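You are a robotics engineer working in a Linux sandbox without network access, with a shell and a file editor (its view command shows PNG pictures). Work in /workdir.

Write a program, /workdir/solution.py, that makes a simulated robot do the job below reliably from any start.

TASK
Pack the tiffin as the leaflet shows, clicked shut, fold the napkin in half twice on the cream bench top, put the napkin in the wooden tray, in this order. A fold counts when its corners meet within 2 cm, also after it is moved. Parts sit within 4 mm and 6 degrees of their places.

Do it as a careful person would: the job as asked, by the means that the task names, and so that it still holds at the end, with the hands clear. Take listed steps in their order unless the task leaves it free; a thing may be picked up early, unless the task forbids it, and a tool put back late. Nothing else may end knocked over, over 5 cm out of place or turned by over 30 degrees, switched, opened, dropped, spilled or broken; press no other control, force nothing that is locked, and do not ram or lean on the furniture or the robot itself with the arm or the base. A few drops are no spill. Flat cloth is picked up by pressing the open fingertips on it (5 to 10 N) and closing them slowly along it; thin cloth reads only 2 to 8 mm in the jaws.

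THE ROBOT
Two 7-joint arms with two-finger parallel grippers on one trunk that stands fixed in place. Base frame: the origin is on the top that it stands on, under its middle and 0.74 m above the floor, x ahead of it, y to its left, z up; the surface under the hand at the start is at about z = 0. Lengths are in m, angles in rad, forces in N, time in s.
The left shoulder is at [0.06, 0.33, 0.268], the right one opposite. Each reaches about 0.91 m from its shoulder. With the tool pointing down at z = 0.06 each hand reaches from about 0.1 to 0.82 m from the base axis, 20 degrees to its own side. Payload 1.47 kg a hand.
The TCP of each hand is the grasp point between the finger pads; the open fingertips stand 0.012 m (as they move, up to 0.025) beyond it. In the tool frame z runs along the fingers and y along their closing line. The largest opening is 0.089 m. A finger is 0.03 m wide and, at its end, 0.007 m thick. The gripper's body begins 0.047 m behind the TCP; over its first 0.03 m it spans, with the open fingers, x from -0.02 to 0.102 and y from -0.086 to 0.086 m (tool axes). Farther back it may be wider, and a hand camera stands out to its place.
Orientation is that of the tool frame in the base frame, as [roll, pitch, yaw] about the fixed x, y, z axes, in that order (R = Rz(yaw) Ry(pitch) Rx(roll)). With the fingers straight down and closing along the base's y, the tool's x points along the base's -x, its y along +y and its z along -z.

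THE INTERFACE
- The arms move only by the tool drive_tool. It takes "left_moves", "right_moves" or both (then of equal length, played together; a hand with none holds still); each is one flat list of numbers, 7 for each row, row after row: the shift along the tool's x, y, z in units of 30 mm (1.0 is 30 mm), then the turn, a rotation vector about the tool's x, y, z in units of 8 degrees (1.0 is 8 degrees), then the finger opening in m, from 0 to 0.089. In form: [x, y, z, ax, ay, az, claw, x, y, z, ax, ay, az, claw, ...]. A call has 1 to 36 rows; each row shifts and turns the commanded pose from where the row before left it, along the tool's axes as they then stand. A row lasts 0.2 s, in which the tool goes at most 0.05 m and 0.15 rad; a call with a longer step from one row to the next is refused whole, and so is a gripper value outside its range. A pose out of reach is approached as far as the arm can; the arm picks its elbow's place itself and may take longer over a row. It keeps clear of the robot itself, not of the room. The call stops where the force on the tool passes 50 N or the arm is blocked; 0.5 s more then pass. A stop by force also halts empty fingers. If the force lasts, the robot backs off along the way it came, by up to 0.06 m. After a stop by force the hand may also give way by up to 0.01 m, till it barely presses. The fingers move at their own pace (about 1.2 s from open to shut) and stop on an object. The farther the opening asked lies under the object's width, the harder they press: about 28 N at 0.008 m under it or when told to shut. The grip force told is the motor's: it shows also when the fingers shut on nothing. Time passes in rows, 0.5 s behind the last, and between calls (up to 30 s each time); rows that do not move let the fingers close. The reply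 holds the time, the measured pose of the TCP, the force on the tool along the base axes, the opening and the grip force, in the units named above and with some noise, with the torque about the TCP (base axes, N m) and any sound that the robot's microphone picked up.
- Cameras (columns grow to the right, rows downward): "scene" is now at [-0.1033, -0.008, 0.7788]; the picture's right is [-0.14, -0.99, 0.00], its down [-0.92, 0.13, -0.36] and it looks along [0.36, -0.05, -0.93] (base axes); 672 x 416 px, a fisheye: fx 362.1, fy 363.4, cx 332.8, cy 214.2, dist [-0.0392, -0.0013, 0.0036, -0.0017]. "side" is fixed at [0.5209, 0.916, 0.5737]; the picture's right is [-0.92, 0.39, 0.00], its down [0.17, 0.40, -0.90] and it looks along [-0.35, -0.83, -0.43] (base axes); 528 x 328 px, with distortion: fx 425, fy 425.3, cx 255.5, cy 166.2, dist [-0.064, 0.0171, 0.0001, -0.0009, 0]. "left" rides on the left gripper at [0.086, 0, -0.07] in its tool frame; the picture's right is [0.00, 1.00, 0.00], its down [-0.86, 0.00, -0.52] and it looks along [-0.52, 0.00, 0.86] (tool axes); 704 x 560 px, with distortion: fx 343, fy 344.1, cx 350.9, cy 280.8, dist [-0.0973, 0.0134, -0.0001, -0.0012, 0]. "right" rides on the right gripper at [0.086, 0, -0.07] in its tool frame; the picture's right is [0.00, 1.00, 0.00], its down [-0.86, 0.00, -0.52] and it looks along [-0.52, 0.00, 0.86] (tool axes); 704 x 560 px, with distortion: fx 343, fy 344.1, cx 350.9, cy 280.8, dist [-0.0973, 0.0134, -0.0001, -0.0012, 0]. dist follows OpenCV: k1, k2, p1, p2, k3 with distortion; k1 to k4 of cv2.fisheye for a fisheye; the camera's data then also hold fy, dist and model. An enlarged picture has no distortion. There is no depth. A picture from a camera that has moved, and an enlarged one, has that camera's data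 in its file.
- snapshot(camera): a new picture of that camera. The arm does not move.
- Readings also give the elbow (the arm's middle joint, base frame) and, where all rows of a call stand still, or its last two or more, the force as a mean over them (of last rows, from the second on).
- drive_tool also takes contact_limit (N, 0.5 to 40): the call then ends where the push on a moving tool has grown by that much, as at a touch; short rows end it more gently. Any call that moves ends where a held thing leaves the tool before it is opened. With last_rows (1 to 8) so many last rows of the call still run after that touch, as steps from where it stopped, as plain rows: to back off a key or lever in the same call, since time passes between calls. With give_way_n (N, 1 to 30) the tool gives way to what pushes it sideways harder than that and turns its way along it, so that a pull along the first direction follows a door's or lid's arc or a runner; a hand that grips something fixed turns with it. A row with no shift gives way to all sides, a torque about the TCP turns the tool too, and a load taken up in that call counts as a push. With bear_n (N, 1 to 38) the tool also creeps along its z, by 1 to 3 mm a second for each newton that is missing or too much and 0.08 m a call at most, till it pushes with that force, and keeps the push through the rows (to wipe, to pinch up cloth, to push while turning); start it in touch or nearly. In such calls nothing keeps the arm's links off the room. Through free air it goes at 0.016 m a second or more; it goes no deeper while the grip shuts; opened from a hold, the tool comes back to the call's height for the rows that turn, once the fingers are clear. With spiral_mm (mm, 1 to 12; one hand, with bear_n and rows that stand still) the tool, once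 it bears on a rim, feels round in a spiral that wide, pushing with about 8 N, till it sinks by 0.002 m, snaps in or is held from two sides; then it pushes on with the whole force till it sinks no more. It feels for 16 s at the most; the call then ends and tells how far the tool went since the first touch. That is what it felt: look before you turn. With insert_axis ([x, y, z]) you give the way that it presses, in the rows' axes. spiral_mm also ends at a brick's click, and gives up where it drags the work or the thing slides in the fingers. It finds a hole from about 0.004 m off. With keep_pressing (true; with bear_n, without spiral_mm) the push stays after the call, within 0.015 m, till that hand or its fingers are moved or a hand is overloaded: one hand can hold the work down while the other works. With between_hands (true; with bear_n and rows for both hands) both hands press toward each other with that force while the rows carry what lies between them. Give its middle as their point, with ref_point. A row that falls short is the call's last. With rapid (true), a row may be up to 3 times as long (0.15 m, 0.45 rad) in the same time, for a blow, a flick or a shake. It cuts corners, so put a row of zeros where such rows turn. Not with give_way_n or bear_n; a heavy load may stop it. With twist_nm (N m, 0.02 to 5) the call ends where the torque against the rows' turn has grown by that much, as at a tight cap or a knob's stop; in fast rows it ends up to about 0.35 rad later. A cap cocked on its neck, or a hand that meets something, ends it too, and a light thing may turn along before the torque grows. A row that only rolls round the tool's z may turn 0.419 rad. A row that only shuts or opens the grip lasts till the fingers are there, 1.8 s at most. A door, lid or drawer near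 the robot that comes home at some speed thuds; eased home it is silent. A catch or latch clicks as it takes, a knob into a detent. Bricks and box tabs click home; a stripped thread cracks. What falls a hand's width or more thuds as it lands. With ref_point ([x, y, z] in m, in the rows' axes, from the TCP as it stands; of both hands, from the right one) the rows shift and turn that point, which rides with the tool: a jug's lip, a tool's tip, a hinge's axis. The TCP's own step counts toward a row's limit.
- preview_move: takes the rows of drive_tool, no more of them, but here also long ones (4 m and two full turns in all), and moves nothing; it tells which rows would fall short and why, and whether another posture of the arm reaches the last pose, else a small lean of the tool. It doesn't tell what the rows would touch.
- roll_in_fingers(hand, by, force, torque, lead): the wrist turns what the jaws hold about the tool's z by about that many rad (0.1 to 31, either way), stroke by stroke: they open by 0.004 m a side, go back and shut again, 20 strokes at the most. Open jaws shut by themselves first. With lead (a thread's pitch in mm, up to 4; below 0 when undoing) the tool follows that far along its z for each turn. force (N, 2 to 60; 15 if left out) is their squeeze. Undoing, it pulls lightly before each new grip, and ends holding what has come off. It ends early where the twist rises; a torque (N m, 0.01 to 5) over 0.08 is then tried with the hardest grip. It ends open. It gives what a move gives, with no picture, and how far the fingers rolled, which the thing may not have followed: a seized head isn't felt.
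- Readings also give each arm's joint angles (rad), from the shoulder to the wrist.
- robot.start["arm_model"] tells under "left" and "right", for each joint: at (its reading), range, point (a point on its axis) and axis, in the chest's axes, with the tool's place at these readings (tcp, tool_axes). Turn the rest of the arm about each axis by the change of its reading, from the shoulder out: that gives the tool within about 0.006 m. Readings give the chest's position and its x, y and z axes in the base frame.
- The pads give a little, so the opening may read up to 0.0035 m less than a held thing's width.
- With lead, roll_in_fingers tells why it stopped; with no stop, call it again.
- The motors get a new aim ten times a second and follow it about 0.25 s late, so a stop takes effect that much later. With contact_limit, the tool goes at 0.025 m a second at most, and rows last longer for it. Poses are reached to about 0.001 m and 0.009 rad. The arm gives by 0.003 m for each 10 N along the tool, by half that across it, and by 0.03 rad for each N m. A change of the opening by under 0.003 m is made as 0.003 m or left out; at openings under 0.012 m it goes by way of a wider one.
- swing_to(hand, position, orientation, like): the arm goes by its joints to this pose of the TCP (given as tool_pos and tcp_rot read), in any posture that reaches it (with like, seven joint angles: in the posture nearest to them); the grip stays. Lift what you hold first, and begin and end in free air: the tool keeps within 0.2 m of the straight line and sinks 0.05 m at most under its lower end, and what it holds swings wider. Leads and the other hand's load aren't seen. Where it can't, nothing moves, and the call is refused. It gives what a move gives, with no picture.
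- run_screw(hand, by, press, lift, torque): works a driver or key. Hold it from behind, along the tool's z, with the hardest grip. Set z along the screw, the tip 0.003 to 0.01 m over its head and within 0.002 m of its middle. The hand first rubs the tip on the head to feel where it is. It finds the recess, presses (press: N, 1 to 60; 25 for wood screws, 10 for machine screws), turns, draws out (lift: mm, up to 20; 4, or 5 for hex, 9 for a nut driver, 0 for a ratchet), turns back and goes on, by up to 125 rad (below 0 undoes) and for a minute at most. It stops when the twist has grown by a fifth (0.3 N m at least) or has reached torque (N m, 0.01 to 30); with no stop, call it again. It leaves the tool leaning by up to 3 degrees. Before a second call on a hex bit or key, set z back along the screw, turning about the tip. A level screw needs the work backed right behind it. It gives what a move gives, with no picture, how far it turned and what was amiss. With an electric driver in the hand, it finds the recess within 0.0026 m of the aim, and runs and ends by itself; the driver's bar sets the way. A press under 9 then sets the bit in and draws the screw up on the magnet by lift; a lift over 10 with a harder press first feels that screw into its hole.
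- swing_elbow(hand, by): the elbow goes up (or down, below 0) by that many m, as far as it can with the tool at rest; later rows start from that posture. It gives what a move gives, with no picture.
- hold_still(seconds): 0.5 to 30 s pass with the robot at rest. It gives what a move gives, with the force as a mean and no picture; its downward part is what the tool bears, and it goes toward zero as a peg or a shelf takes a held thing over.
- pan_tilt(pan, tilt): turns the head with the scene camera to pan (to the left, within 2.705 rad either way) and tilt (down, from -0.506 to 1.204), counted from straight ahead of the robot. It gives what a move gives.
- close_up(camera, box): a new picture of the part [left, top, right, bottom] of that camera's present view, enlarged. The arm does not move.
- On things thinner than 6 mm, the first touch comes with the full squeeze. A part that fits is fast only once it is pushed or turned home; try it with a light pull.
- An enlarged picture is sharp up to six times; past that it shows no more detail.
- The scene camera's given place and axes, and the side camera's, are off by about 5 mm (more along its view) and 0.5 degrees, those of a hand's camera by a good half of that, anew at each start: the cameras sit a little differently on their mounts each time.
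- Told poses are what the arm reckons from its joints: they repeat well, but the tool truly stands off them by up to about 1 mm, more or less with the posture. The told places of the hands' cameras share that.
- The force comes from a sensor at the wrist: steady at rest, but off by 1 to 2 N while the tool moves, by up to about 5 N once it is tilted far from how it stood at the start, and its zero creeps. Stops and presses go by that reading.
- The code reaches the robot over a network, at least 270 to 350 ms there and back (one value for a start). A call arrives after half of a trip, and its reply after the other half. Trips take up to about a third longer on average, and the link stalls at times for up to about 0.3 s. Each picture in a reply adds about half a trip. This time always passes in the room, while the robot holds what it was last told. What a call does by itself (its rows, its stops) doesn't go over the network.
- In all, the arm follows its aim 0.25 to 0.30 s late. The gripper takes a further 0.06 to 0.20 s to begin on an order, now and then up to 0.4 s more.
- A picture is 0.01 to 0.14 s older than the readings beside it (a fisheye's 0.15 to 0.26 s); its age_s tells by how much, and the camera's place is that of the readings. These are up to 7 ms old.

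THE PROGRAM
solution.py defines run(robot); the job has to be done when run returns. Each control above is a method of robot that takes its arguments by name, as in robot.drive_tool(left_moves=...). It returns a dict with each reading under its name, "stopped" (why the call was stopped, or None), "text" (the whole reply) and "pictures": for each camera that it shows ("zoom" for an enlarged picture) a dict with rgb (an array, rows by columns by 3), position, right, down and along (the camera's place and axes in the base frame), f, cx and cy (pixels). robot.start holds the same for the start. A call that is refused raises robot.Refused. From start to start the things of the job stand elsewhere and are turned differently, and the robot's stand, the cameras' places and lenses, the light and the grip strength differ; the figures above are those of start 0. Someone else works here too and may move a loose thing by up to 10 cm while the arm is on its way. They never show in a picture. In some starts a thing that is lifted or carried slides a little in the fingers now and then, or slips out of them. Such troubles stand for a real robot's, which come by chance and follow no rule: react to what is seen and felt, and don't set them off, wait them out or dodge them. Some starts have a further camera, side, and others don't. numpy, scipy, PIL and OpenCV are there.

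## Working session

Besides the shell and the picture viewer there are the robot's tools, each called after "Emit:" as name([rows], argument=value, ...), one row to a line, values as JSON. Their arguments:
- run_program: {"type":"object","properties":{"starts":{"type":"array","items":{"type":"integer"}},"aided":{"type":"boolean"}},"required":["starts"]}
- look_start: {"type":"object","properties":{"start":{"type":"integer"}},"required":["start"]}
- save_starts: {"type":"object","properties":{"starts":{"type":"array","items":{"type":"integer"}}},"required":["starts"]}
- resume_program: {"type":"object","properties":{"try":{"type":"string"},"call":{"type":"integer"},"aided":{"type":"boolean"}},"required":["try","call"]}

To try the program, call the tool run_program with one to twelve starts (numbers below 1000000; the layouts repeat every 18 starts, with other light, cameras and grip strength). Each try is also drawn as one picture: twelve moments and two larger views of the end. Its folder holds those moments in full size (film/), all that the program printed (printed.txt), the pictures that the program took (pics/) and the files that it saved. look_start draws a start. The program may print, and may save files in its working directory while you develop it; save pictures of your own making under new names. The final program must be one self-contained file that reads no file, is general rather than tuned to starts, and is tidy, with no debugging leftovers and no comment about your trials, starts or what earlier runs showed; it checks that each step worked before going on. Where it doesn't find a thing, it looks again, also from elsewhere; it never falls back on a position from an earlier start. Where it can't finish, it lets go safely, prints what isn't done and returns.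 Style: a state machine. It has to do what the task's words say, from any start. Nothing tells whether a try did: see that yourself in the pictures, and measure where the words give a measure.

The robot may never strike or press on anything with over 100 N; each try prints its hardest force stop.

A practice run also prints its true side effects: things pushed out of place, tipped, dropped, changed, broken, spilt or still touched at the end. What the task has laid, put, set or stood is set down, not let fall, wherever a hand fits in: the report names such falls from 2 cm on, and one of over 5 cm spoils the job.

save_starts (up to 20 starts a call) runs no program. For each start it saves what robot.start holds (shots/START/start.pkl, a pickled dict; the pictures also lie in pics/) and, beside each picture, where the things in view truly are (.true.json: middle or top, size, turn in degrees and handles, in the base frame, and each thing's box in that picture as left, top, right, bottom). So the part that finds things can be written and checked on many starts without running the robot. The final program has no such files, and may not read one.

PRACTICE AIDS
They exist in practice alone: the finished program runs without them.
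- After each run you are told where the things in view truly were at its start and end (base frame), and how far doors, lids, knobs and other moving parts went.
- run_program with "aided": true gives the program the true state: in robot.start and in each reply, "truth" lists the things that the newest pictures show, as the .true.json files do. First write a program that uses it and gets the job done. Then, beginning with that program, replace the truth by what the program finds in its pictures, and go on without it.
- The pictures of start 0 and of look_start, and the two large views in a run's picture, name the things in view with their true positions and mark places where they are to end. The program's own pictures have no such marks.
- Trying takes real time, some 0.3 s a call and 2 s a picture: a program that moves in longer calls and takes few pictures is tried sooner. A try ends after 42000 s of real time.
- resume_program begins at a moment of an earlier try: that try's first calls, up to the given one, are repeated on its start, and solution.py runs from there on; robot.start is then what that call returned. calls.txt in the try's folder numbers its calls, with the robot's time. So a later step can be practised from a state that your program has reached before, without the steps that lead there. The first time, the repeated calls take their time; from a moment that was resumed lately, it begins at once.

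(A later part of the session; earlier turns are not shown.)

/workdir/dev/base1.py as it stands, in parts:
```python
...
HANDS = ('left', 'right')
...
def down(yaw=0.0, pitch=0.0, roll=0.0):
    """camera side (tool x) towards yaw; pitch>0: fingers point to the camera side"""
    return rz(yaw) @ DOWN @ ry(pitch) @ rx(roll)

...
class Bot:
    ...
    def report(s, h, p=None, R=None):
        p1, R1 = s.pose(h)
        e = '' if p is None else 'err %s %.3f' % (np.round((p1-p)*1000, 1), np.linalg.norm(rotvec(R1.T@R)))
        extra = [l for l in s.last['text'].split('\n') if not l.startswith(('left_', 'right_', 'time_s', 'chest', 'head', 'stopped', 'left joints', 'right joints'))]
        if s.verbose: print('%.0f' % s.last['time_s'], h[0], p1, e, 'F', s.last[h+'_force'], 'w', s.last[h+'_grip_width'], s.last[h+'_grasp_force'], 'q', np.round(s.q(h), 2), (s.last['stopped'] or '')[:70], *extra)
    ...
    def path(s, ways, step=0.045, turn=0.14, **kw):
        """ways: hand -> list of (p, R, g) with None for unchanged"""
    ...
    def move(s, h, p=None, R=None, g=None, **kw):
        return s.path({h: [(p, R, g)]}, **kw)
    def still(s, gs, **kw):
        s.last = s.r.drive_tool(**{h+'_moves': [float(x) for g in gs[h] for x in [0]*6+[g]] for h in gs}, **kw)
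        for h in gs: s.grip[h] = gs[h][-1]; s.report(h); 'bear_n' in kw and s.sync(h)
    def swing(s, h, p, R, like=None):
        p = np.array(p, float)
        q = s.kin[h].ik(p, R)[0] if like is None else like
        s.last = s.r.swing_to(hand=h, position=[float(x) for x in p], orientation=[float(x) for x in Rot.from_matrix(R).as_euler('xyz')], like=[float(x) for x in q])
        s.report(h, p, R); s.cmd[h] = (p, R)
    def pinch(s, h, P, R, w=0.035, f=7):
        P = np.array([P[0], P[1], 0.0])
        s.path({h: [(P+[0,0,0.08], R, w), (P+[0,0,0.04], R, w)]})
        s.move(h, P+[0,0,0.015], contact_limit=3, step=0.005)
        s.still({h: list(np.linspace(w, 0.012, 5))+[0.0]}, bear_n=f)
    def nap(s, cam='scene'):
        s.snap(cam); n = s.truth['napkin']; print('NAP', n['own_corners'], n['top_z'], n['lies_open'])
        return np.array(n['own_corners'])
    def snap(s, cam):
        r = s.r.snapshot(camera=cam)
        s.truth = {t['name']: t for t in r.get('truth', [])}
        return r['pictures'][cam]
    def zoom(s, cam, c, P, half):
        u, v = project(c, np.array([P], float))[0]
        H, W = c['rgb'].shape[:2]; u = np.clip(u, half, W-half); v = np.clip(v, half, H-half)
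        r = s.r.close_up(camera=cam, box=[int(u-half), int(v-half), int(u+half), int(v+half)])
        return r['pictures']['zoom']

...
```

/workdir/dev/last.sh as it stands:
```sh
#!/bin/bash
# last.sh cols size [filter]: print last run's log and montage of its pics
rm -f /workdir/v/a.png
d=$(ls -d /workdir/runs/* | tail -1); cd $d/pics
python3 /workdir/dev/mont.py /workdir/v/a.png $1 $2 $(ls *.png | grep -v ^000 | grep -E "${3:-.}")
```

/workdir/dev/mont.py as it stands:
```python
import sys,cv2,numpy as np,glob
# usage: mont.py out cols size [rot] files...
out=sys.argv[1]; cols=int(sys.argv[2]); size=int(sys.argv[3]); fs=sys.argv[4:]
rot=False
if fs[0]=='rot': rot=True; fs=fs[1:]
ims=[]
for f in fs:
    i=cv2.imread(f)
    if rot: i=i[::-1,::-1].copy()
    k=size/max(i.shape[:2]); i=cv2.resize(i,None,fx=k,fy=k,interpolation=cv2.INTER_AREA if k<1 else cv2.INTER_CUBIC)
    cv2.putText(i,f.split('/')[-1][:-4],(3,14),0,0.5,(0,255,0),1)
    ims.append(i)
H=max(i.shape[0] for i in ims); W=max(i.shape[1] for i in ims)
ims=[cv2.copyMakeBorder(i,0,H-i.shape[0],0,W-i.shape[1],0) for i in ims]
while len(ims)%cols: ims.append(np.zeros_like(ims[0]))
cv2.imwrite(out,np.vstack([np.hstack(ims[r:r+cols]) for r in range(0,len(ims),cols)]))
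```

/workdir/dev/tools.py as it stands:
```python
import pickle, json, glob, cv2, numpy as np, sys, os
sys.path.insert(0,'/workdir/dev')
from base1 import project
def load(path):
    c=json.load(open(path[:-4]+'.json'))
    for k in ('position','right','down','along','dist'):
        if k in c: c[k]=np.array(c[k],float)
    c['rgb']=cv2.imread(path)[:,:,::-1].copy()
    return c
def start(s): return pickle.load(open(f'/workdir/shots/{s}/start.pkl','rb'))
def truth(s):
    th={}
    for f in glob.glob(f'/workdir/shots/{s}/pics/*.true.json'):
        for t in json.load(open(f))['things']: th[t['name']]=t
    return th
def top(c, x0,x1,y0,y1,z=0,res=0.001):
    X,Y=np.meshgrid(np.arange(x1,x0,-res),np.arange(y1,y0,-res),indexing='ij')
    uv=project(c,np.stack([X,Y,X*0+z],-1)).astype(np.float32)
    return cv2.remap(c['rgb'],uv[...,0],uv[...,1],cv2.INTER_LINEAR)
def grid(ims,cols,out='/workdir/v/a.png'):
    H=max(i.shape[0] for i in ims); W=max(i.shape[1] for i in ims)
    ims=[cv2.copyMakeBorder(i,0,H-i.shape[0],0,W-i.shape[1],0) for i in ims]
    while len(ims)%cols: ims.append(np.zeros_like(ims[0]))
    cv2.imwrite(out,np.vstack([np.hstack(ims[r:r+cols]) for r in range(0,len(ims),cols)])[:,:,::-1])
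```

View /workdir/v/a.png

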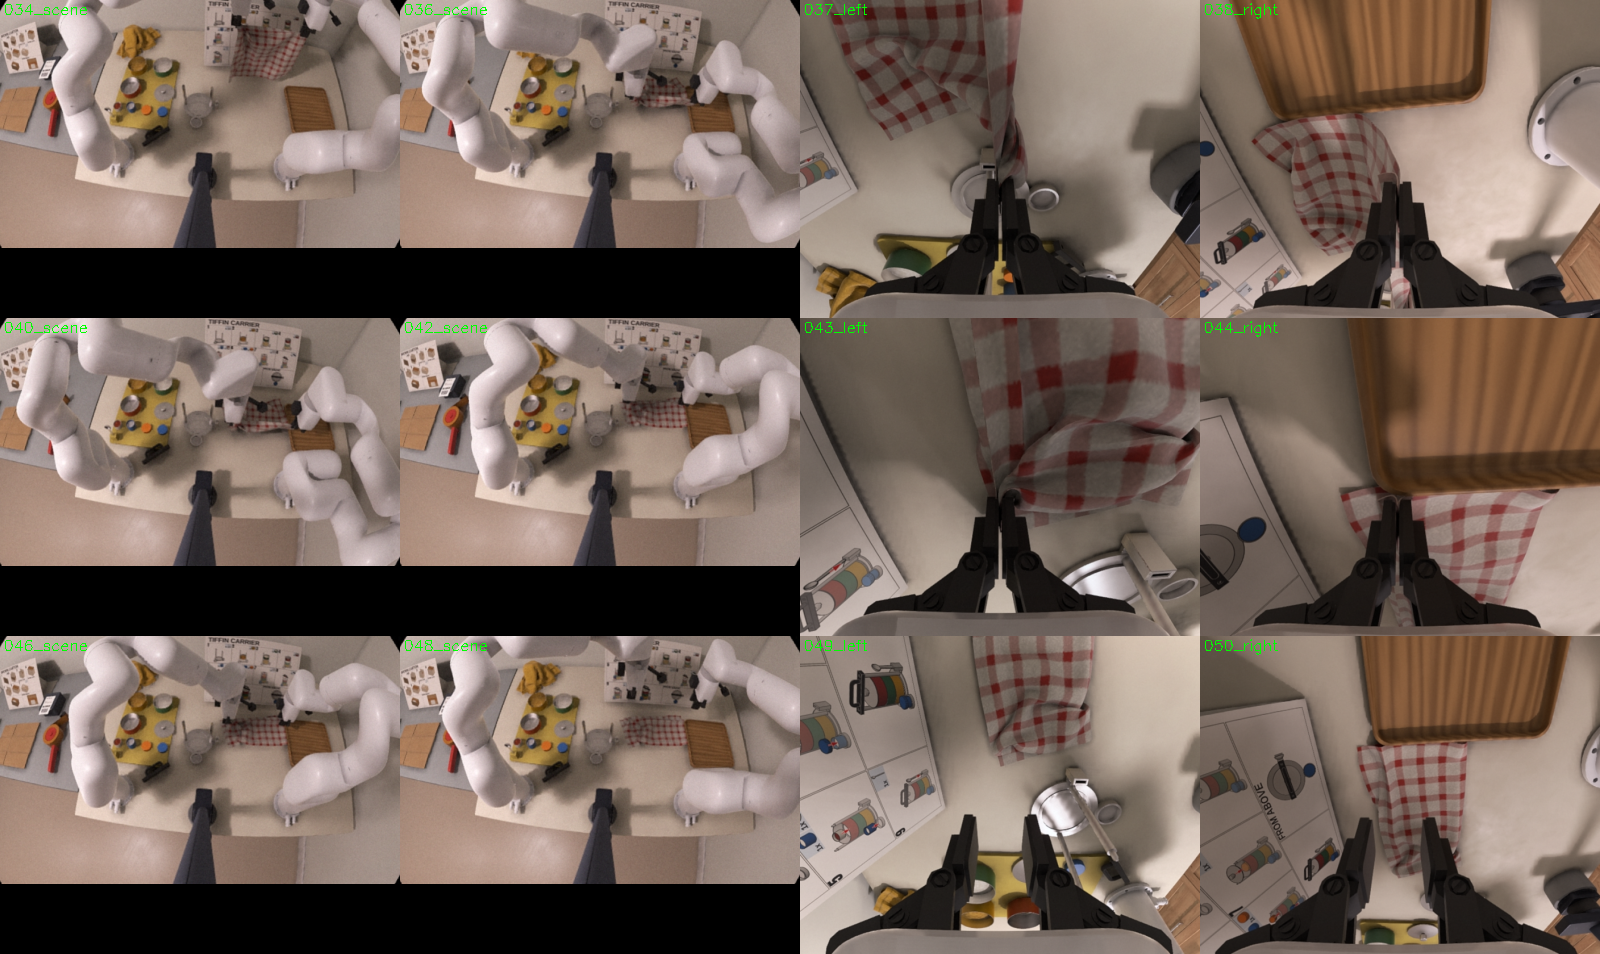

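```bash
cd /workdir; cat > dev/room.py <<'EOF'
import sys; sys.path.insert(0,'/workdir/dev')
from tools import *
def sdbox(P,c,yaw,hx,hy):
    a=np.radians(yaw); d=P-np.array(c[:2]); u=d[...,0]*np.cos(a)+d[...,1]*np.sin(a); v=-d[...,0]*np.sin(a)+d[...,1]*np.cos(a)
    q=np.stack([abs(u)-hx,abs(v)-hy],-1); return np.linalg.norm(np.maximum(q,0),axis=-1)+np.minimum(q.max(-1),0)
def obst(P,t,car=True,tray=True):
    c=t['tiffin carrier']; a=np.radians(c['yaw']); C=np.array(c['centre'][:2]); ex=np.array([np.cos(a),np.sin(a)]); ey=np.array([-ex[1],ex[0]])
    n=lambda x:np.linalg.norm(P-x,axis=-1)
    ds=[n([0.06,0.33])-0.065,n([0.06,-0.33])-0.065,n([0,0])-0.05,P[...,0]-0.0]
    if car: ds+=[n(C)-0.059,n(C-0.08*ey)-0.023,n(C+0.073*ex)-0.012]
    if tray: ds.append(sdbox(P,t['napkin tray']['top'],t['napkin tray']['yaw'],0.115,0.115))
    ds.append(sdbox(P,t['leaflet']['centre'],t['leaflet']['yaw'],0.21,0.097))
    g=t['green tin']['centre']; ds.append(sdbox(P,[g[0]-0.115,g[1]+0.06],0,0.17,0.125))
    return np.min(ds,0)
if __name__=='__main__':
  for s in range(18):
    t=truth(s); by=t['cream bench top']['top'][1]; out=[]
    for L,W,car in ((0.28,0.28,True),(0.28,0.28,False),(0.28,0.15,True)):
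        e=np.linspace(-.5,.5,15); B=np.vstack([np.c_[e*L,e*0+k*W] for k in(-.5,-.25,0,.25,.5)]+[np.c_[e*0+k*L,e*W] for k in(-.5,.5)])
        best=(-9,)
        for a in range(0,180,6):
            r=np.radians(a); Q=B@np.array([[np.cos(r),np.sin(r)],[-np.sin(r),np.cos(r)]])
            X,Y=np.meshgrid(np.arange(0.12,0.42,0.01),np.arange(by-0.2,by+0.2,0.01)); C=np.stack([X,Y],-1).reshape(-1,1,2)
            d=obst(C+Q,t,car).min(1); i=d.argmax()
            if d[i]>best[0]: best=(round(d[i],3),np.round(C[i,0],2).tolist(),a)
        out.append(best)
    print(s,by,*[f'| {o[0]:.3f} {o[1]} {o[2]}' for o in out])
EOF
python3 dev/room.py
```

```text
0 -0.175 | -0.008 [0.28, -0.28] 168 | 0.045 [0.3, -0.13] 0 | 0.038 [0.31, -0.29] 174
1 -0.075 | 0.003 [0.31, -0.19] 96 | 0.075 [0.28, -0.07] 90 | 0.057 [0.3, -0.18] 6
2 0.125 | -0.008 [0.19, 0.03] 120 | 0.062 [0.28, 0.09] 6 | 0.040 [0.15, 0.09] 102
3 0.125 | -0.002 [0.19, 0.03] 114 | 0.062 [0.29, 0.09] 0 | 0.038 [0.23, 0.0] 0
4 -0.075 | 0.003 [0.2, -0.15] 36 | 0.075 [0.27, -0.07] 174 | 0.061 [0.24, -0.16] 162
5 0.125 | -0.022 [0.22, 0.0] 6 | 0.066 [0.3, 0.1] 90 | 0.031 [0.32, 0.0] 6
6 -0.175 | 0.033 [0.3, -0.31] 90 | 0.040 [0.29, -0.13] 90 | 0.046 [0.26, -0.27] 132
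7 0.125 | 0.015 [0.21, 0.01] 18 | 0.074 [0.28, 0.07] 90 | 0.075 [0.27, 0.0] 0
8 0.125 | 0.004 [0.2, 0.03] 0 | 0.057 [0.26, 0.1] 12 | 0.069 [0.26, 0.03] 0
9 0.125 | 0.002 [0.19, 0.04] 114 | 0.064 [0.24, 0.1] 18 | 0.062 [0.18, 0.08] 108
10 -0.075 | 0.001 [0.2, -0.14] 30 | 0.080 [0.27, -0.05] 90 | 0.048 [0.18, -0.05] 96
11 -0.075 | -0.001 [0.28, -0.18] 90 | 0.075 [0.28, -0.07] 90 | 0.047 [0.3, -0.21] 6
12 -0.075 | 0.018 [0.21, -0.14] 30 | 0.070 [0.26, -0.06] 90 | 0.060 [0.18, -0.06] 84
13 0.125 | 0.016 [0.21, 0.03] 114 | 0.075 [0.28, 0.07] 90 | 0.069 [0.2, 0.08] 114
14 0.125 | -0.009 [0.19, 0.03] 120 | 0.067 [0.27, 0.08] 6 | 0.041 [0.24, -0.01] 0
15 0.125 | 0.014 [0.19, 0.07] 18 | 0.053 [0.24, 0.1] 12 | 0.055 [0.21, 0.11] 120
16 0.125 | -0.006 [0.2, 0.06] 132 | 0.067 [0.27, 0.07] 90 | 0.056 [0.17, 0.07] 102
17 0.175 | -0.009 [0.18, 0.07] 24 | 0.037 [0.28, 0.12] 0 | 0.038 [0.23, 0.04] 6
```

```bash
cd /workdir; python3 - <<'EOF'
import sys; sys.path.insert(0,'/workdir/dev')
from tools import *
ims=[top(load('runs/005_start1/pics/005_zoom.png'),0.23,0.53,-0.31,-0.01,0.003,0.0005),
top(load('runs/006_start1/pics/014_right.png'),0.13,0.43,-0.35,-0.05,0.003,0.0005)]
grid(ims,2)
EOF
```

```text
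(no output)
```

View /workdir/v/a.png

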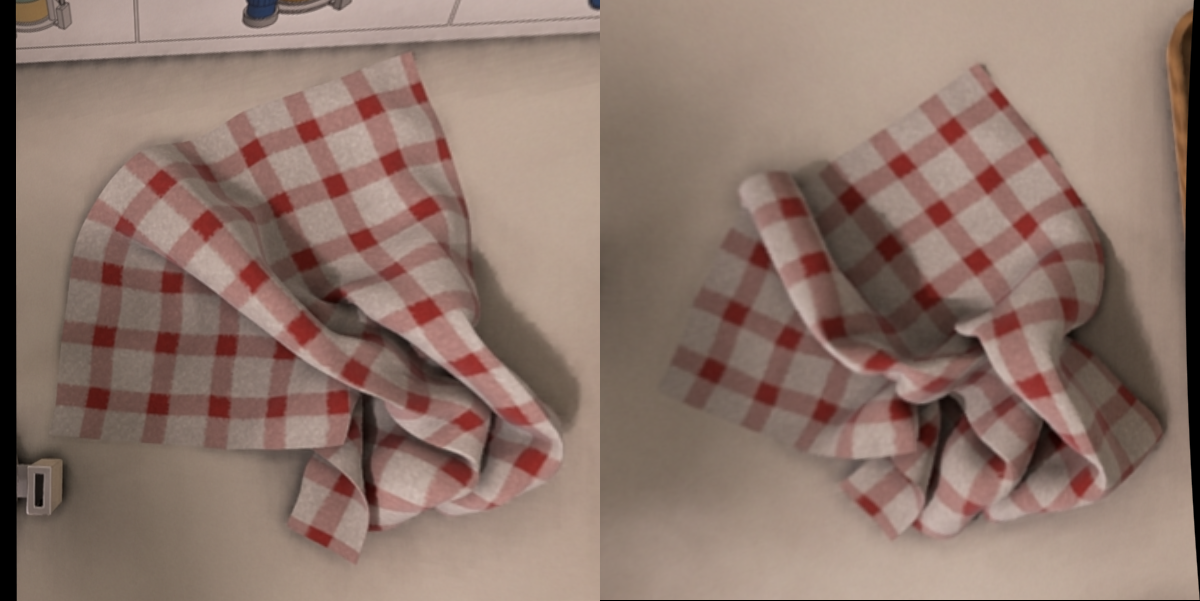

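```bash
cd /workdir
cat dev/base1.py > solution.py; cat >> solution.py <<'EOF'

def u(a): return np.array([np.cos(a), np.sin(a), 0])
def run(robot):
    b = Bot(robot)
    t0 = time.time()
    C = b.nap('right'); C[:,2] = 0
    b.pinch('right', C[3]+0.02*u(124*D)+0.019*u(214*D), down(-56*D), w=0.03)
    b.move('right', b.cmd['right'][0]+[0,0,0.015]); b.snap('right')
    P = C[2]+0.02*u(-24.5*D)+0.019*u(-114.5*D)
    b.swing('left', [P[0]-0.02,P[1],0.28], down(-24.5*D))
    b.pinch('left', P, down(-24.5*D), w=0.03)
    b.move('left', b.cmd['left'][0]+[0,0,0.015]); b.snap('left')
    pl, pr = b.cmd['left'][0], b.cmd['right'][0]
    th = -20*D; e = u(th); n = u(th-90*D); M = np.array([0.32,-0.138,0]); R = down(th)
    def at(s, z, d=0.238): return {'left': (M+s*n-d/2*e+[0,0,z], R, None), 'right': (M+s*n+d/2*e+[0,0,z], R, None)}
    def both(pts, **kw): b.path({h:[at(*p)[h] for p in pts] for h in HANDS}, **kw)
    b.path({'left':[(pl+[0,0,0.2],None,None),at(0.02,0.34)['left']], 'right':[(pr+[0,0,0.2],None,None),at(0.02,0.34)['right']]}, step=0.03)
    robot.hold_still(seconds=1.5)
    b.nap()
    both([(-0.02,0.30),(0.0,0.275),(0.09,0.2),(0.17,0.135)], step=0.015)
    C = b.nap(); b.snap('left'); b.snap('right')
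    print('bottom', [((c-M)@e, (c-M)@n) for c in C])
    s0 = ((C[0]+C[1])/2-M)@n + 0.019
    both([(s0+0.1,0.14),(s0+0.05,0.115),(s0+0.01,0.065),(s0,0.04),(s0,0.029)], step=0.015)
    b.nap(); b.snap('left'); b.snap('right')
    b.still({'left':[0.012,0.02,0.03],'right':[0.012,0.02,0.03]})
    b.nap()
    both([(s0,0.2)], step=0.03)
    b.move('left', [0.3,0.3,0.3]); b.move('right', [0.3,-0.2,0.25], down(-90*D))
    b.nap('right')
    print('real', time.time()-t0)
EOF
grep -n snapshot runs/006_start1/calls.txt | head -3
```

```text
6:6 19.1 s snapshot
10:10 26.5 s snapshot
15:15 36.3 s snapshot
```

Emit:
resume_program(try="006_start1", call=9, aided=true)

```text
start 1: the program ran to its end; ended at 90 s after 29 calls; force stops 0; side effects: none; picture: runs/008_start1/film.png
truly, at the start (base frame, m): tiffin carrier middle [0.271, 0.029, 0.077], turned -91.0 degrees; yellow tin middle [0.462, 0.327, 0.029], turned -92.0 degrees; green tin middle [0.457, 0.207, 0.029], turned -92.0 degrees; red tin middle [0.345, 0.332, 0.029], turned -92.0 degrees; pickle pot middle [0.257, 0.372, 0.022], turned -92.0 degrees; steel cover middle [0.336, 0.185, 0.022], turned 90.0 degrees; tiffin spoon middle [0.206, 0.372, 0.066], turned -92.0 degrees; salt pot middle [0.254, 0.308, 0.027], turned -92.0 degrees; pickle lid middle [0.251, 0.245, 0.016], turned 88.0 degrees; carrying handle middle [0.156, 0.197, 0.014], turned 128.0 degrees; salt lid middle [0.249, 0.177, 0.016], turned 88.0 degrees; napkin middle [0.356, -0.18, 0.014], its own corners [[0.338, -0.231, 0.001], [0.256, -0.178, 0.03], [0.315, -0.033, 0.001], [0.505, -0.216, 0.003]], 41% lying open; cream bench top top [0.332, -0.075, 0.0], turned 90.0 degrees; napkin tray top [0.317, -0.454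, 0.005], turned -84.0 degrees; leaflet middle [0.603, -0.175, 0.133], turned -87.0 degrees; yellow chopping board middle [0.345, 0.272, 0.023], turned -92.0 degrees
truly, at the end (base frame, m): tiffin carrier middle [0.271, 0.029, 0.077], turned -91.0 degrees; yellow tin middle [0.462, 0.327, 0.029], turned -92.0 degrees; green tin middle [0.457, 0.207, 0.029], turned -92.0 degrees; red tin middle [0.345, 0.332, 0.029], turned -92.0 degrees; pickle pot middle [0.257, 0.372, 0.022], turned -92.0 degrees; steel cover middle [0.336, 0.185, 0.022], turned 90.0 degrees; tiffin spoon middle [0.206, 0.372, 0.066], turned -92.0 degrees; salt pot middle [0.254, 0.308, 0.027], turned -92.0 degrees; pickle lid middle [0.251, 0.245, 0.016], turned 88.0 degrees; carrying handle middle [0.156, 0.197, 0.014], turned 128.0 degrees; salt lid middle [0.249, 0.177, 0.016], turned 88.0 degrees; napkin middle [0.311, -0.177, 0.004], its own corners [[0.473, -0.157, 0.001], [0.186, -0.069, 0.001], [0.189, -0.084, 0.003], [0.456, -0.156, 0.002]], 47% lying open; cream bench top top [0.332, -0.075, 0.0], turned 90.0 degrees; napkin tray top [0.317, -0.454, 0.005], turned -84.0 degrees; yellow chopping board middle [0.345, 0.272, 0.023], turned -92.0 degrees; leaflet middle [0.603, -0.175, 0.133], turned -87.0 degrees
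2.03 -0.02  1.42  0.72] 
NAP [[0.457, -0.171, 0.049], [0.2, -0.131, 0.05], [0.185, -0.107, 0.306], [0.441, -0.191, 0.306]] 0.329 0.14
71 l [ 0.1524 -0.2444  0.1388] err [ 2.4 12.6  3.8] 0.007 F [0.9, -0.6, -0.7] w 0.0016 27.8 q [ 1.29  0.47  0.14  1.68 -0.08  1.    1.11] stopped in row 22 (left hand): the arm was blocked (arm near the other stops so far: 1
71 r [ 0.3759 -0.3281  0.1432] err [ 2.2 10.3  8.2] 0.006 F [-0.2, 0.2, -0.1] w 0.0021 27.6 q [ 0.31 -0.42 -0.31  2.69 -0.17  0.87  0.49] stopped in row 22 (left hand): the arm was blocked (arm near the other stops so far: 1
NAP [[0.472, -0.156, 0.002], [0.188, -0.078, 0.001], [0.137, -0.238, 0.11], [0.392, -0.321, 0.111]] 0.132 0.6
bottom [(np.float64(0.1489896409393201), np.float64(-0.0350725946113553)), (np.float64(-0.14456063454328005), np.float64(-0.011234898328166243)), (np.float64(-0.13776173527125438), np.float64(0.1565589483071882)), (np.float64(0.13024755492518278), np.float64(0.1473382992843731))]
77 l [ 0.2103 -0.0938  0.031 ] err [ 0.7 -0.4  2. ] 0.005 F [0.2, -0.3, 0.5] w 0.0016 28.0 q [ 1.13  0.29  0.1   2.32 -0.06  0.54  0.92]  stops so far: 1
77 r [ 0.4336 -0.1741  0.0297] err [0.4 0.7 0.7] 0.007 F [-0.2, 0.2, 0.4] w 0.0021 28.1 q [ 0.5   0.18 -0.1   2.49  0.05  0.46  0.7 ]  stops so far: 1
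NAP [[0.472, -0.157, 0.002], [0.187, -0.069, 0.001], [0.194, -0.085, 0.001], [0.45, -0.166, 0.002]] 0.028 0.46
81 l [ 0.2103 -0.0937  0.031 ]  F [0.4, -0.3, 0.0] w 0.0297 0.1 q [ 1.13  0.29  0.1   2.32 -0.06  0.54  0.92]  stops so far: 1
81 r [ 0.4334 -0.1742  0.0297]  F [-0.1, 0.1, 0.3] w 0.0297 0.1 q [ 0.5   0.18 -0.1   2.49  0.04  0.47  0.72]  stops so far: 1
NAP [[0.473, -0.157, 0.001], [0.187, -0.069, 0.001], [0.189, -0.085, 0.002], [0.456, -0.156, 0.002]] 0.024 0.47
84 l [ 0.2099 -0.0934  0.2021] err [ 0.3 -0.   2.1] 0.004 F [0.3, -0.2, -0.3] w 0.0297 0.0 q [ 1.09 -0.04  0.14  2.16  0.    1.02  0.87]  stops so far: 1
84 r [ 0.4328 -0.1747  0.2013] err [-0.4  0.1  1.3] 0.004 F [-0.1, 0.0, -0.2] w 0.0297 0.0 q [ 0.49 -0.19 -0.09  2.33 -0.02  1.    0.76]  stops so far: 1
87 l [0.3005 0.3    0.3013] err [0.5 0.  1.3] 0.006 F [0.0, -0.6, -0.2] w 0.0297 0.0 q [ 0.78 -0.94 -0.42  2.48 -0.33  1.56  0.18]  stops so far: 1
89 r [ 0.3003 -0.2002  0.2511] err [ 0.3 -0.2  1.1] 0.004 F [0.0, -0.1, 0.1] w 0.0297 0.1 q [ 0.33 -0.73  0.13  2.58  0.09  1.28  1.98]  stops so far: 1
NAP [[0.473, -0.157, 0.001], [0.186, -0.069, 0.001], [0.189, -0.084, 0.003], [0.456, -0.156, 0.002]] 0.023 0.47
real 280.037043094635
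```

```bash
cd /workdir; dev/last.sh 4 400 'left|right'; grep -E "NAP|bottom" $(ls -d runs/* | tail -1)/printed.txt | head -3
```

```text
NAP [[0.243, -0.277, 0.001], [0.162, -0.196, 0.008], [0.235, -0.075, 0.001], [0.399, -0.239, 0.003]] 0.051 0.38
NAP [[0.457, -0.171, 0.049], [0.2, -0.131, 0.05], [0.185, -0.107, 0.306], [0.441, -0.191, 0.306]] 0.329 0.14
NAP [[0.472, -0.156, 0.002], [0.188, -0.078, 0.001], [0.137, -0.238, 0.11], [0.392, -0.321, 0.111]] 0.132 0.6
```

View /workdir/v/a.png

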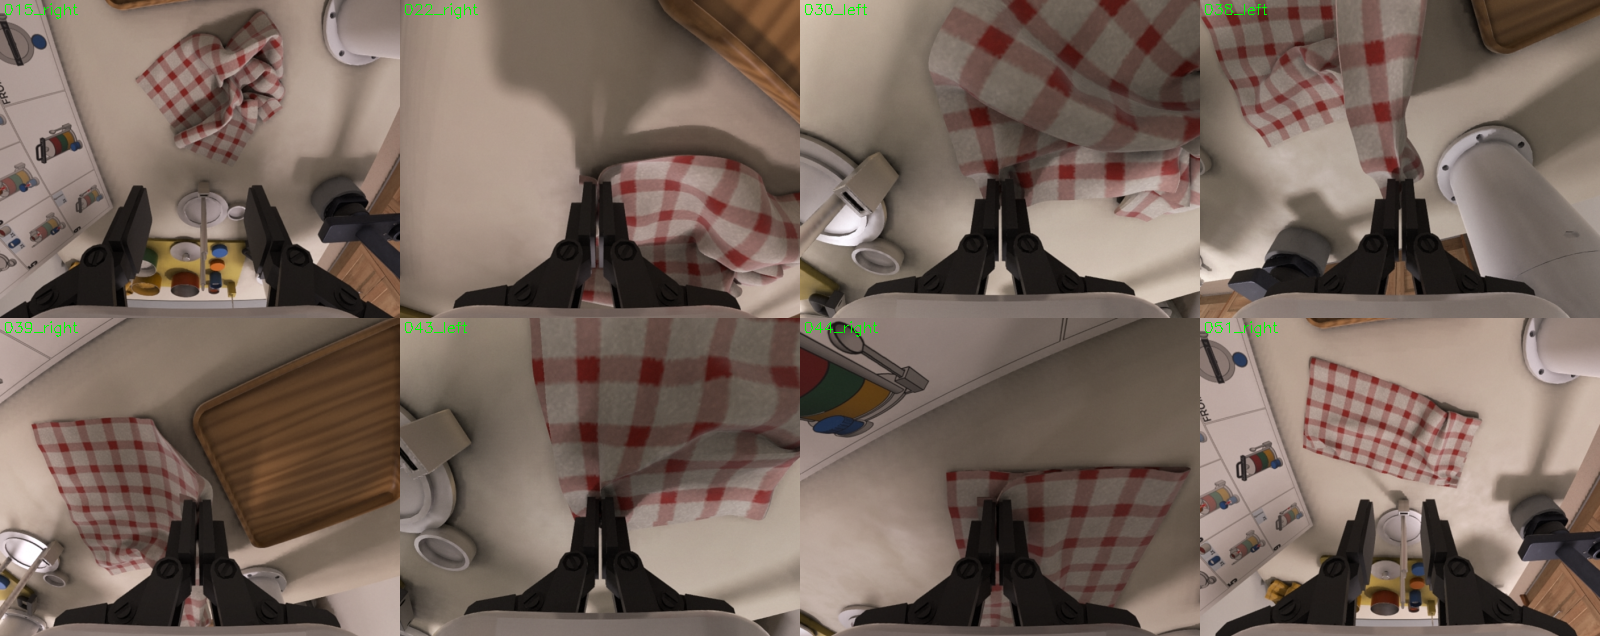

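```bash
cd /workdir
cat dev/base1.py > solution.py; cat >> solution.py <<'EOF'

def u(a): return np.array([np.cos(a), np.sin(a), 0])
def run(robot):
    b = Bot(robot)
    t0 = time.time()
    C = b.nap('right'); C[:,2] = 0
    e = C[0]-C[1]; e /= np.linalg.norm(e); th = np.arctan2(e[1], e[0]); n = u(th-90*D)
    F = (C[0]+C[3])/2; N = (C[1]+C[2])/2
    P = C[3]+0.055*n-0.02*e; R = down(th-90*D)
    b.move('right', P+[0,0,0.15], R)
    b.pinch('right', P, R, w=0.03)
    b.snap('right')
    T = P + (N-F) + 2*((F-P)@e)*e
    Z = np.array([0,0,1.0]); L = np.linalg.norm(T-P)/2; M = (T+P)/2; d = (T-P)/(2*L)
    arc = [(M - d*L*np.cos(a) + Z*(0.03+0.8*L*np.sin(a)), None, None) for a in np.linspace(0, np.pi, 9)[1:]]
    b.path({'right': arc[:4]}, step=0.015)
    b.nap('side'); b.snap('right')
    b.path({'right': arc[4:]}, step=0.015)
    b.nap('right')
    b.still({'right':[0.012,0.02,0.03]})
    b.move('right', T+[0.03,0,0.2])
    C = b.nap('right'); C[:,2] = 0
    # four layers
    K = C.mean(0); P = K+0.04*n+0.02*e
    b.pinch('right', P, R, w=0.03)
    b.snap('right')
    b.path({'right':[(P+0.03*e+Z*0.1,None,None),(P+0.08*e+Z*0.22,None,None)]}, step=0.015)
    c = b.snap('side'); b.zoom('side', c, P+0.08*e+Z*0.1, 50); b.nap('right')
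    print('real', time.time()-t0)
EOF
tail -2 runs/008_start1/calls.txt
```

```text
37 89.3 s drive_tool
38 89.7 s snapshot
```

Emit:
resume_program(try="008_start1", call=37, aided=true)

```text
start 1: the program ran to its end; ended at 134 s after 22 calls; force stops 0; side effects: napkin is still touched; picture: runs/009_start1/film.png
truly, at the start (base frame, m): tiffin carrier middle [0.271, 0.029, 0.077], turned -91.0 degrees; yellow tin middle [0.462, 0.327, 0.029], turned -92.0 degrees; green tin middle [0.457, 0.207, 0.029], turned -92.0 degrees; red tin middle [0.345, 0.332, 0.029], turned -92.0 degrees; pickle pot middle [0.257, 0.372, 0.022], turned -92.0 degrees; steel cover middle [0.336, 0.185, 0.022], turned 90.0 degrees; tiffin spoon middle [0.206, 0.372, 0.066], turned -92.0 degrees; salt pot middle [0.254, 0.308, 0.027], turned -92.0 degrees; pickle lid middle [0.251, 0.245, 0.016], turned 88.0 degrees; carrying handle middle [0.156, 0.197, 0.014], turned 128.0 degrees; salt lid middle [0.249, 0.177, 0.016], turned 88.0 degrees; napkin middle [0.356, -0.18, 0.014], its own corners [[0.338, -0.231, 0.001], [0.256, -0.178, 0.03], [0.315, -0.033, 0.001], [0.505, -0.216, 0.003]], 41% lying open; cream bench top top [0.332, -0.075, 0.0], turned 90.0 degrees; napkin tray top [0.317, -0.454, 0.005], turned -84.0 degrees; leaflet middle [0.603, -0.175, 0.133], turned -87.0 degrees; yellow chopping board middle [0.345, 0.272, 0.023], turned -92.0 degrees
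truly, at the end (base frame, m): tiffin carrier middle [0.271, 0.029, 0.077], turned -91.0 degrees; yellow tin middle [0.462, 0.327, 0.029], turned -92.0 degrees; green tin middle [0.457, 0.207, 0.029], turned -92.0 degrees; red tin middle [0.345, 0.332, 0.029], turned -92.0 degrees; pickle pot middle [0.257, 0.372, 0.022], turned -92.0 degrees; steel cover middle [0.336, 0.185, 0.022], turned 90.0 degrees; tiffin spoon middle [0.206, 0.372, 0.066], turned -92.0 degrees; salt pot middle [0.254, 0.308, 0.027], turned -92.0 degrees; pickle lid middle [0.251, 0.245, 0.016], turned 88.0 degrees; carrying handle middle [0.156, 0.197, 0.014], turned 128.0 degrees; salt lid middle [0.249, 0.177, 0.016], turned 88.0 degrees; napkin middle [0.299, -0.154, 0.066], its own corners [[0.324, -0.121, 0.064], [0.234, -0.075, 0.001], [0.236, -0.08, 0.002], [0.291, -0.15, 0.058]], 19% lying open; cream bench top top [0.332, -0.075, 0.0], turned 90.0 degrees; napkin tray top [0.317, -0.454, 0.005], turned -84.0 degrees; leaflet middle [0.603, -0.175, 0.133], turned -87.0 degrees; yellow chopping board middle [0.345, 0.272, 0.023], turned -92.0 degrees
NAP [[0.473, -0.157, 0.001], [0.186, -0.069, 0.001], [0.189, -0.084, 0.003], [0.456, -0.156, 0.002]] 0.023 0.47
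92 r [ 0.4206 -0.2021  0.1492] err [-0.2  0.6 -0.8] 0.012 F [0.0, 0.2, 0.2] w 0.0297 0.0 q [ 0.18 -0.18  0.16  2.47  0.04  0.85  2.17]  stops so far: 1
93 r [ 0.4204 -0.201   0.0399] err [-0.4  1.7 -0.1] 0.010 F [-0.1, 0.4, 0.3] w 0.0299 0.0 q [ 0.17  0.1   0.17  2.57 -0.04  0.48  2.23]  stops so far: 1
95 r [ 0.421  -0.2015  0.0267] err [ 0.2  1.2 11.7] 0.010 F [-0.2, -0.2, 1.3] w 0.0299 0.6 q [ 0.18  0.14  0.16  2.57 -0.06  0.44  2.24] stopped in row 5 (right hand): the force on the tool changed by as muc stops so far: 1
103 r [ 0.4222 -0.2009  0.0263]  F [0.2, -0.9, 8.7] w 0.0028 3.9 q [ 0.18  0.14  0.16  2.57 -0.05  0.43  2.25]  stops so far: 1
107 r [ 0.3072 -0.1716  0.1217] err [-2.1 -0.6 -1. ] 0.003 F [0.0, 0.2, -0.1] w 0.0016 28.3 q [ 0.32 -0.47  0.27  2.8   0.17  0.8   2.31]  stops so far: 1
NAP [[0.477, -0.16, 0.005], [0.192, -0.069, 0.001], [0.197, -0.08, 0.002], [0.344, -0.144, 0.076]] 0.109 0.38
111 r [ 0.1957 -0.141   0.0303] err [-2.1 -1.7  0.3] 0.010 F [-0.5, -0.3, 3.3] w 0.0021 27.8 q [ 0.58 -0.37  0.52  3.07  0.46  0.44  2.52]  stops so far: 1
NAP [[0.366, -0.056, 0.001], [0.193, -0.062, 0.001], [0.195, -0.071, 0.003], [0.238, -0.112, 0.011]] 0.03 0.3
114 r [ 0.196  -0.1406  0.0298]  F [-0.2, 0.2, 0.1] w 0.0297 0.0 q [ 0.57 -0.37  0.52  3.06  0.45  0.43  2.52]  stops so far: 1
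116 r [ 0.2267 -0.1411  0.1995] err [-1.1 -1.8 -0.5] 0.010 F [0.4, 0.4, -0.3] w 0.0299 0.3 q [ 0.48 -0.83  0.32  2.76  0.26  1.19  2.47]  stops so far: 1
NAP [[0.368, -0.058, 0.001], [0.193, -0.062, 0.001], [0.196, -0.07, 0.002], [0.239, -0.104, 0.011]] 0.03 0.31
118 r [ 0.2534 -0.1181  0.0398] err [-3.  -0.5 -0.2] 0.007 F [0.3, 0.0, -0.1] w 0.0297 0.2 q [ 0.39 -0.2   0.5   2.89  0.24  0.45  2.53]  stops so far: 1
120 r [ 0.2547 -0.1184  0.0278] err [-1.7 -0.8 12.8] 0.004 F [0.0, 0.4, 2.4] w 0.0299 0.1 q [ 0.36 -0.14  0.51  2.89  0.2   0.38  2.55] stopped in row 4 (right hand): the force on the tool changed by as muc stops so far: 1
128 r [ 0.255  -0.1175  0.0272]  F [0.0, 0.8, 5.3] w 0.0016 10.3 q [ 0.36 -0.14  0.52  2.89  0.18  0.38  2.56]  stops so far: 1
132 r [ 0.3324 -0.1425  0.2183] err [-0.5 -1.4 -1.7] 0.004 F [-0.3, 0.9, -0.5] w 0.0016 10.9 q [ 0.27 -0.49  0.3   2.51  0.16  1.11  2.33]  stops so far: 1
NAP [[0.323, -0.121, 0.064], [0.234, -0.075, 0.001], [0.236, -0.08, 0.002], [0.29, -0.149, 0.058]] 0.201 0.19
real 167.35453629493713
```

```bash
cd /workdir; dev/last.sh 4 400 'zoom|right'; grep -E "NAP|bottom" $(ls -d runs/* | tail -1)/printed.txt | head -2
```

```text
NAP [[0.473, -0.157, 0.001], [0.186, -0.069, 0.001], [0.189, -0.084, 0.003], [0.456, -0.156, 0.002]] 0.023 0.47
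NAP [[0.477, -0.16, 0.005], [0.192, -0.069, 0.001], [0.197, -0.08, 0.002], [0.344, -0.144, 0.076]] 0.109 0.38
```

View /workdir/v/a.png

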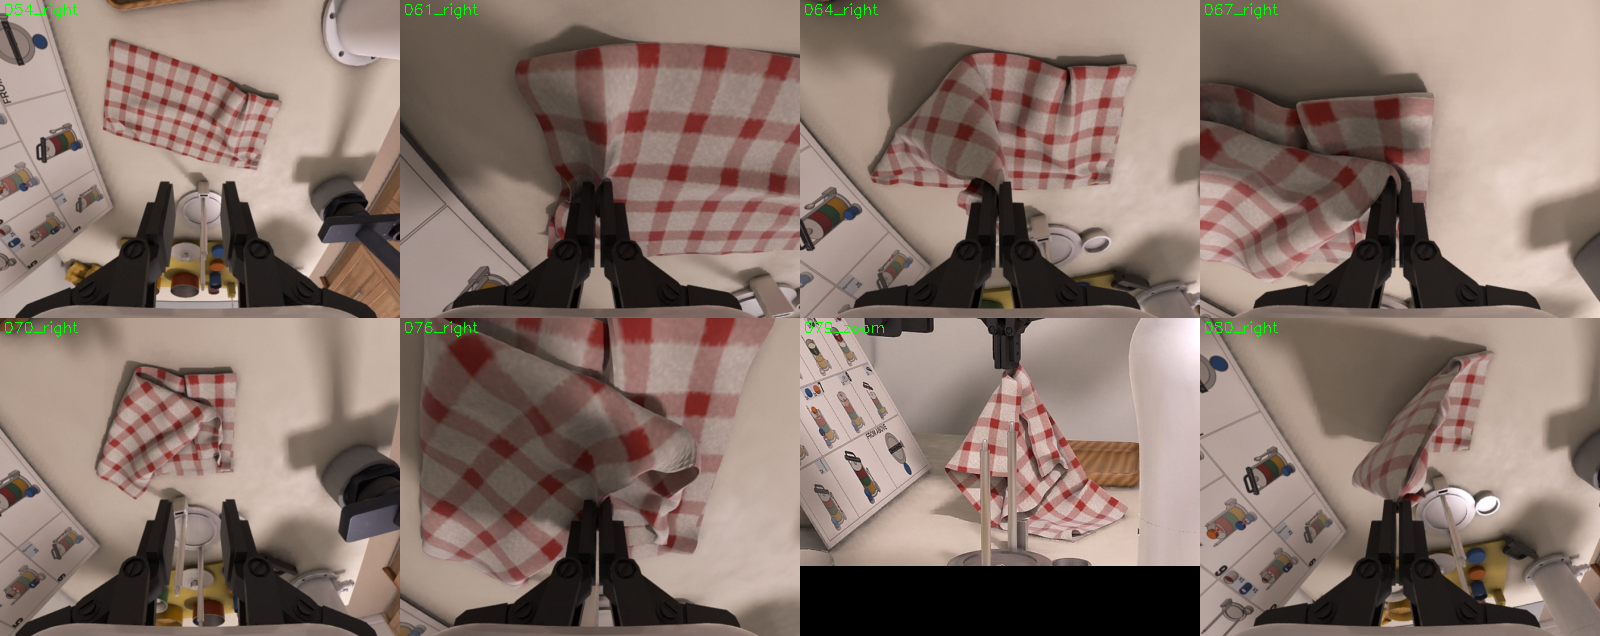

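```bash
cd /workdir
cat dev/base1.py > solution.py; cat >> solution.py <<'EOF'

def u(a): return np.array([np.cos(a), np.sin(a), 0])
def run(robot):
    b = Bot(robot); Z = np.array([0,0,1.0])
    t0 = time.time()
    C = b.nap('right'); C[:,2] = 0
    e = C[0]-C[1]; e /= np.linalg.norm(e); th = np.arctan2(e[1], e[0]); n = u(th-90*D); R = down(th-90*D)
    for P, w, f in ((C[2]+0.035*n+0.017*e, 0.05, 8), (C[3]+0.04*n-0.04*e, 0.07, 10)):
        b.verbose = False
        b.move('right', P+[0,0,0.15], R)
        b.pinch('right', P, R, w=w, f=f); b.verbose = True; b.report('right')
        b.snap('right')
        b.move('right', P+Z*0.08, step=0.015)
        b.nap('right'); c = b.snap('scene'); b.zoom('scene', c, P+Z*0.03, 50)
        b.verbose = False
        b.move('right', P+Z*0.03, step=0.015)
        b.still({'right':[w]})
        b.move('right', P+Z*0.15)
        b.nap('right')
    print('real', time.time()-t0)
EOF
```

```text
(no output)
```

Emit:
resume_program(try="008_start1", call=37, aided=true)

```text
start 1: the program ran to its end; ended at 139 s after 27 calls; force stops 0; side effects: none; picture: runs/010_start1/film.png
truly, at the start (base frame, m): tiffin carrier middle [0.271, 0.029, 0.077], turned -91.0 degrees; yellow tin middle [0.462, 0.327, 0.029], turned -92.0 degrees; green tin middle [0.457, 0.207, 0.029], turned -92.0 degrees; red tin middle [0.345, 0.332, 0.029], turned -92.0 degrees; pickle pot middle [0.257, 0.372, 0.022], turned -92.0 degrees; steel cover middle [0.336, 0.185, 0.022], turned 90.0 degrees; tiffin spoon middle [0.206, 0.372, 0.066], turned -92.0 degrees; salt pot middle [0.254, 0.308, 0.027], turned -92.0 degrees; pickle lid middle [0.251, 0.245, 0.016], turned 88.0 degrees; carrying handle middle [0.156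, 0.197, 0.014], turned 128.0 degrees; salt lid middle [0.249, 0.177, 0.016], turned 88.0 degrees; napkin middle [0.356, -0.18, 0.014], its own corners [[0.338, -0.231, 0.001], [0.256, -0.178, 0.03], [0.315, -0.033, 0.001], [0.505, -0.216, 0.003]], 41% lying open; cream bench top top [0.332, -0.075, 0.0], turned 90.0 degrees; napkin tray top [0.317, -0.454, 0.005], turned -84.0 degrees; leaflet middle [0.603, -0.175, 0.133], turned -87.0 degrees; yellow chopping board middle [0.345, 0.272, 0.023], turned -92.0 degrees
truly, at the end (base frame, m): tiffin carrier middle [0.271, 0.029, 0.077], turned -91.0 degrees; yellow tin middle [0.462, 0.327, 0.029], turned -92.0 degrees; green tin middle [0.457, 0.207, 0.029], turned -92.0 degrees; red tin middle [0.345, 0.332, 0.029], turned -92.0 degrees; pickle pot middle [0.257, 0.372, 0.022], turned -92.0 degrees; steel cover middle [0.336, 0.185, 0.022], turned 90.0 degrees; tiffin spoon middle [0.206, 0.372, 0.066], turned -92.0 degrees; salt pot middle [0.254, 0.308, 0.027], turned -92.0 degrees; pickle lid middle [0.251, 0.245, 0.016], turned 88.0 degrees; carrying handle middle [0.156, 0.197, 0.014], turned 128.0 degrees; salt lid middle [0.249, 0.177, 0.016], turned 88.0 degrees; napkin middle [0.319, -0.175, 0.006], its own corners [[0.453, -0.164, 0.001], [0.202, -0.076, 0.004], [0.203, -0.075, 0.002], [0.451, -0.156, 0.009]], 42% lying open; cream bench top top [0.332, -0.075, 0.0], turned 90.0 degrees; napkin tray top [0.317, -0.454, 0.005], turned -84.0 degrees; leaflet middle [0.603, -0.175, 0.133], turned -87.0 degrees; yellow chopping board middle [0.345, 0.272, 0.023], turned -92.0 degrees
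NAP [[0.473, -0.157, 0.001], [0.186, -0.069, 0.001], [0.189, -0.084, 0.003], [0.456, -0.156, 0.002]] 0.023 0.47
103 r [ 0.1959 -0.1212  0.0264]  F [0.3, 0.1, 6.9] w 0.0039 8.2 q [ 0.44 -0.3   0.72  3.01  0.52  0.41  2.52]  stops so far: 1
105 r [ 0.1933 -0.1237  0.0798] err [-1.7 -1.3 -0.2] 0.003 F [-0.2, 0.0, -0.1] w 0.0037 8.0 q [ 0.5  -0.61  0.62  2.98  0.52  0.74  2.49]  stops so far: 1
NAP [[0.45, -0.145, 0.001], [0.186, -0.087, 0.066], [0.191, -0.077, 0.074], [0.433, -0.145, 0.002]] 0.082 0.42
NAP [[0.45, -0.145, 0.001], [0.173, -0.077, 0.001], [0.17, -0.071, 0.003], [0.434, -0.145, 0.002]] 0.021 0.46
129 r [ 0.4083 -0.1814  0.0277]  F [-0.7, 0.1, 12.0] w 0.0076 23.5 q [ 0.05  0.13  0.34  2.58 -0.11  0.44  2.35]  stops so far: 1
131 r [ 0.4037 -0.1834  0.079 ] err [-2.3 -0.9 -1. ] 0.004 F [-0.2, 0.3, 0.2] w 0.0032 10.9 q [ 0.05 -0.05  0.35  2.58  0.03  0.61  2.25]  stops so far: 1
NAP [[0.435, -0.158, 0.055], [0.207, -0.076, 0.001], [0.209, -0.076, 0.002], [0.427, -0.144, 0.066]] 0.086 0.38
NAP [[0.453, -0.164, 0.001], [0.202, -0.076, 0.004], [0.203, -0.075, 0.002], [0.451, -0.156, 0.009]] 0.033 0.42
real 161.08421683311462
```

```bash
cd /workdir; dev/last.sh 4 400 'zoom|right'
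```

```text
(no output)
```

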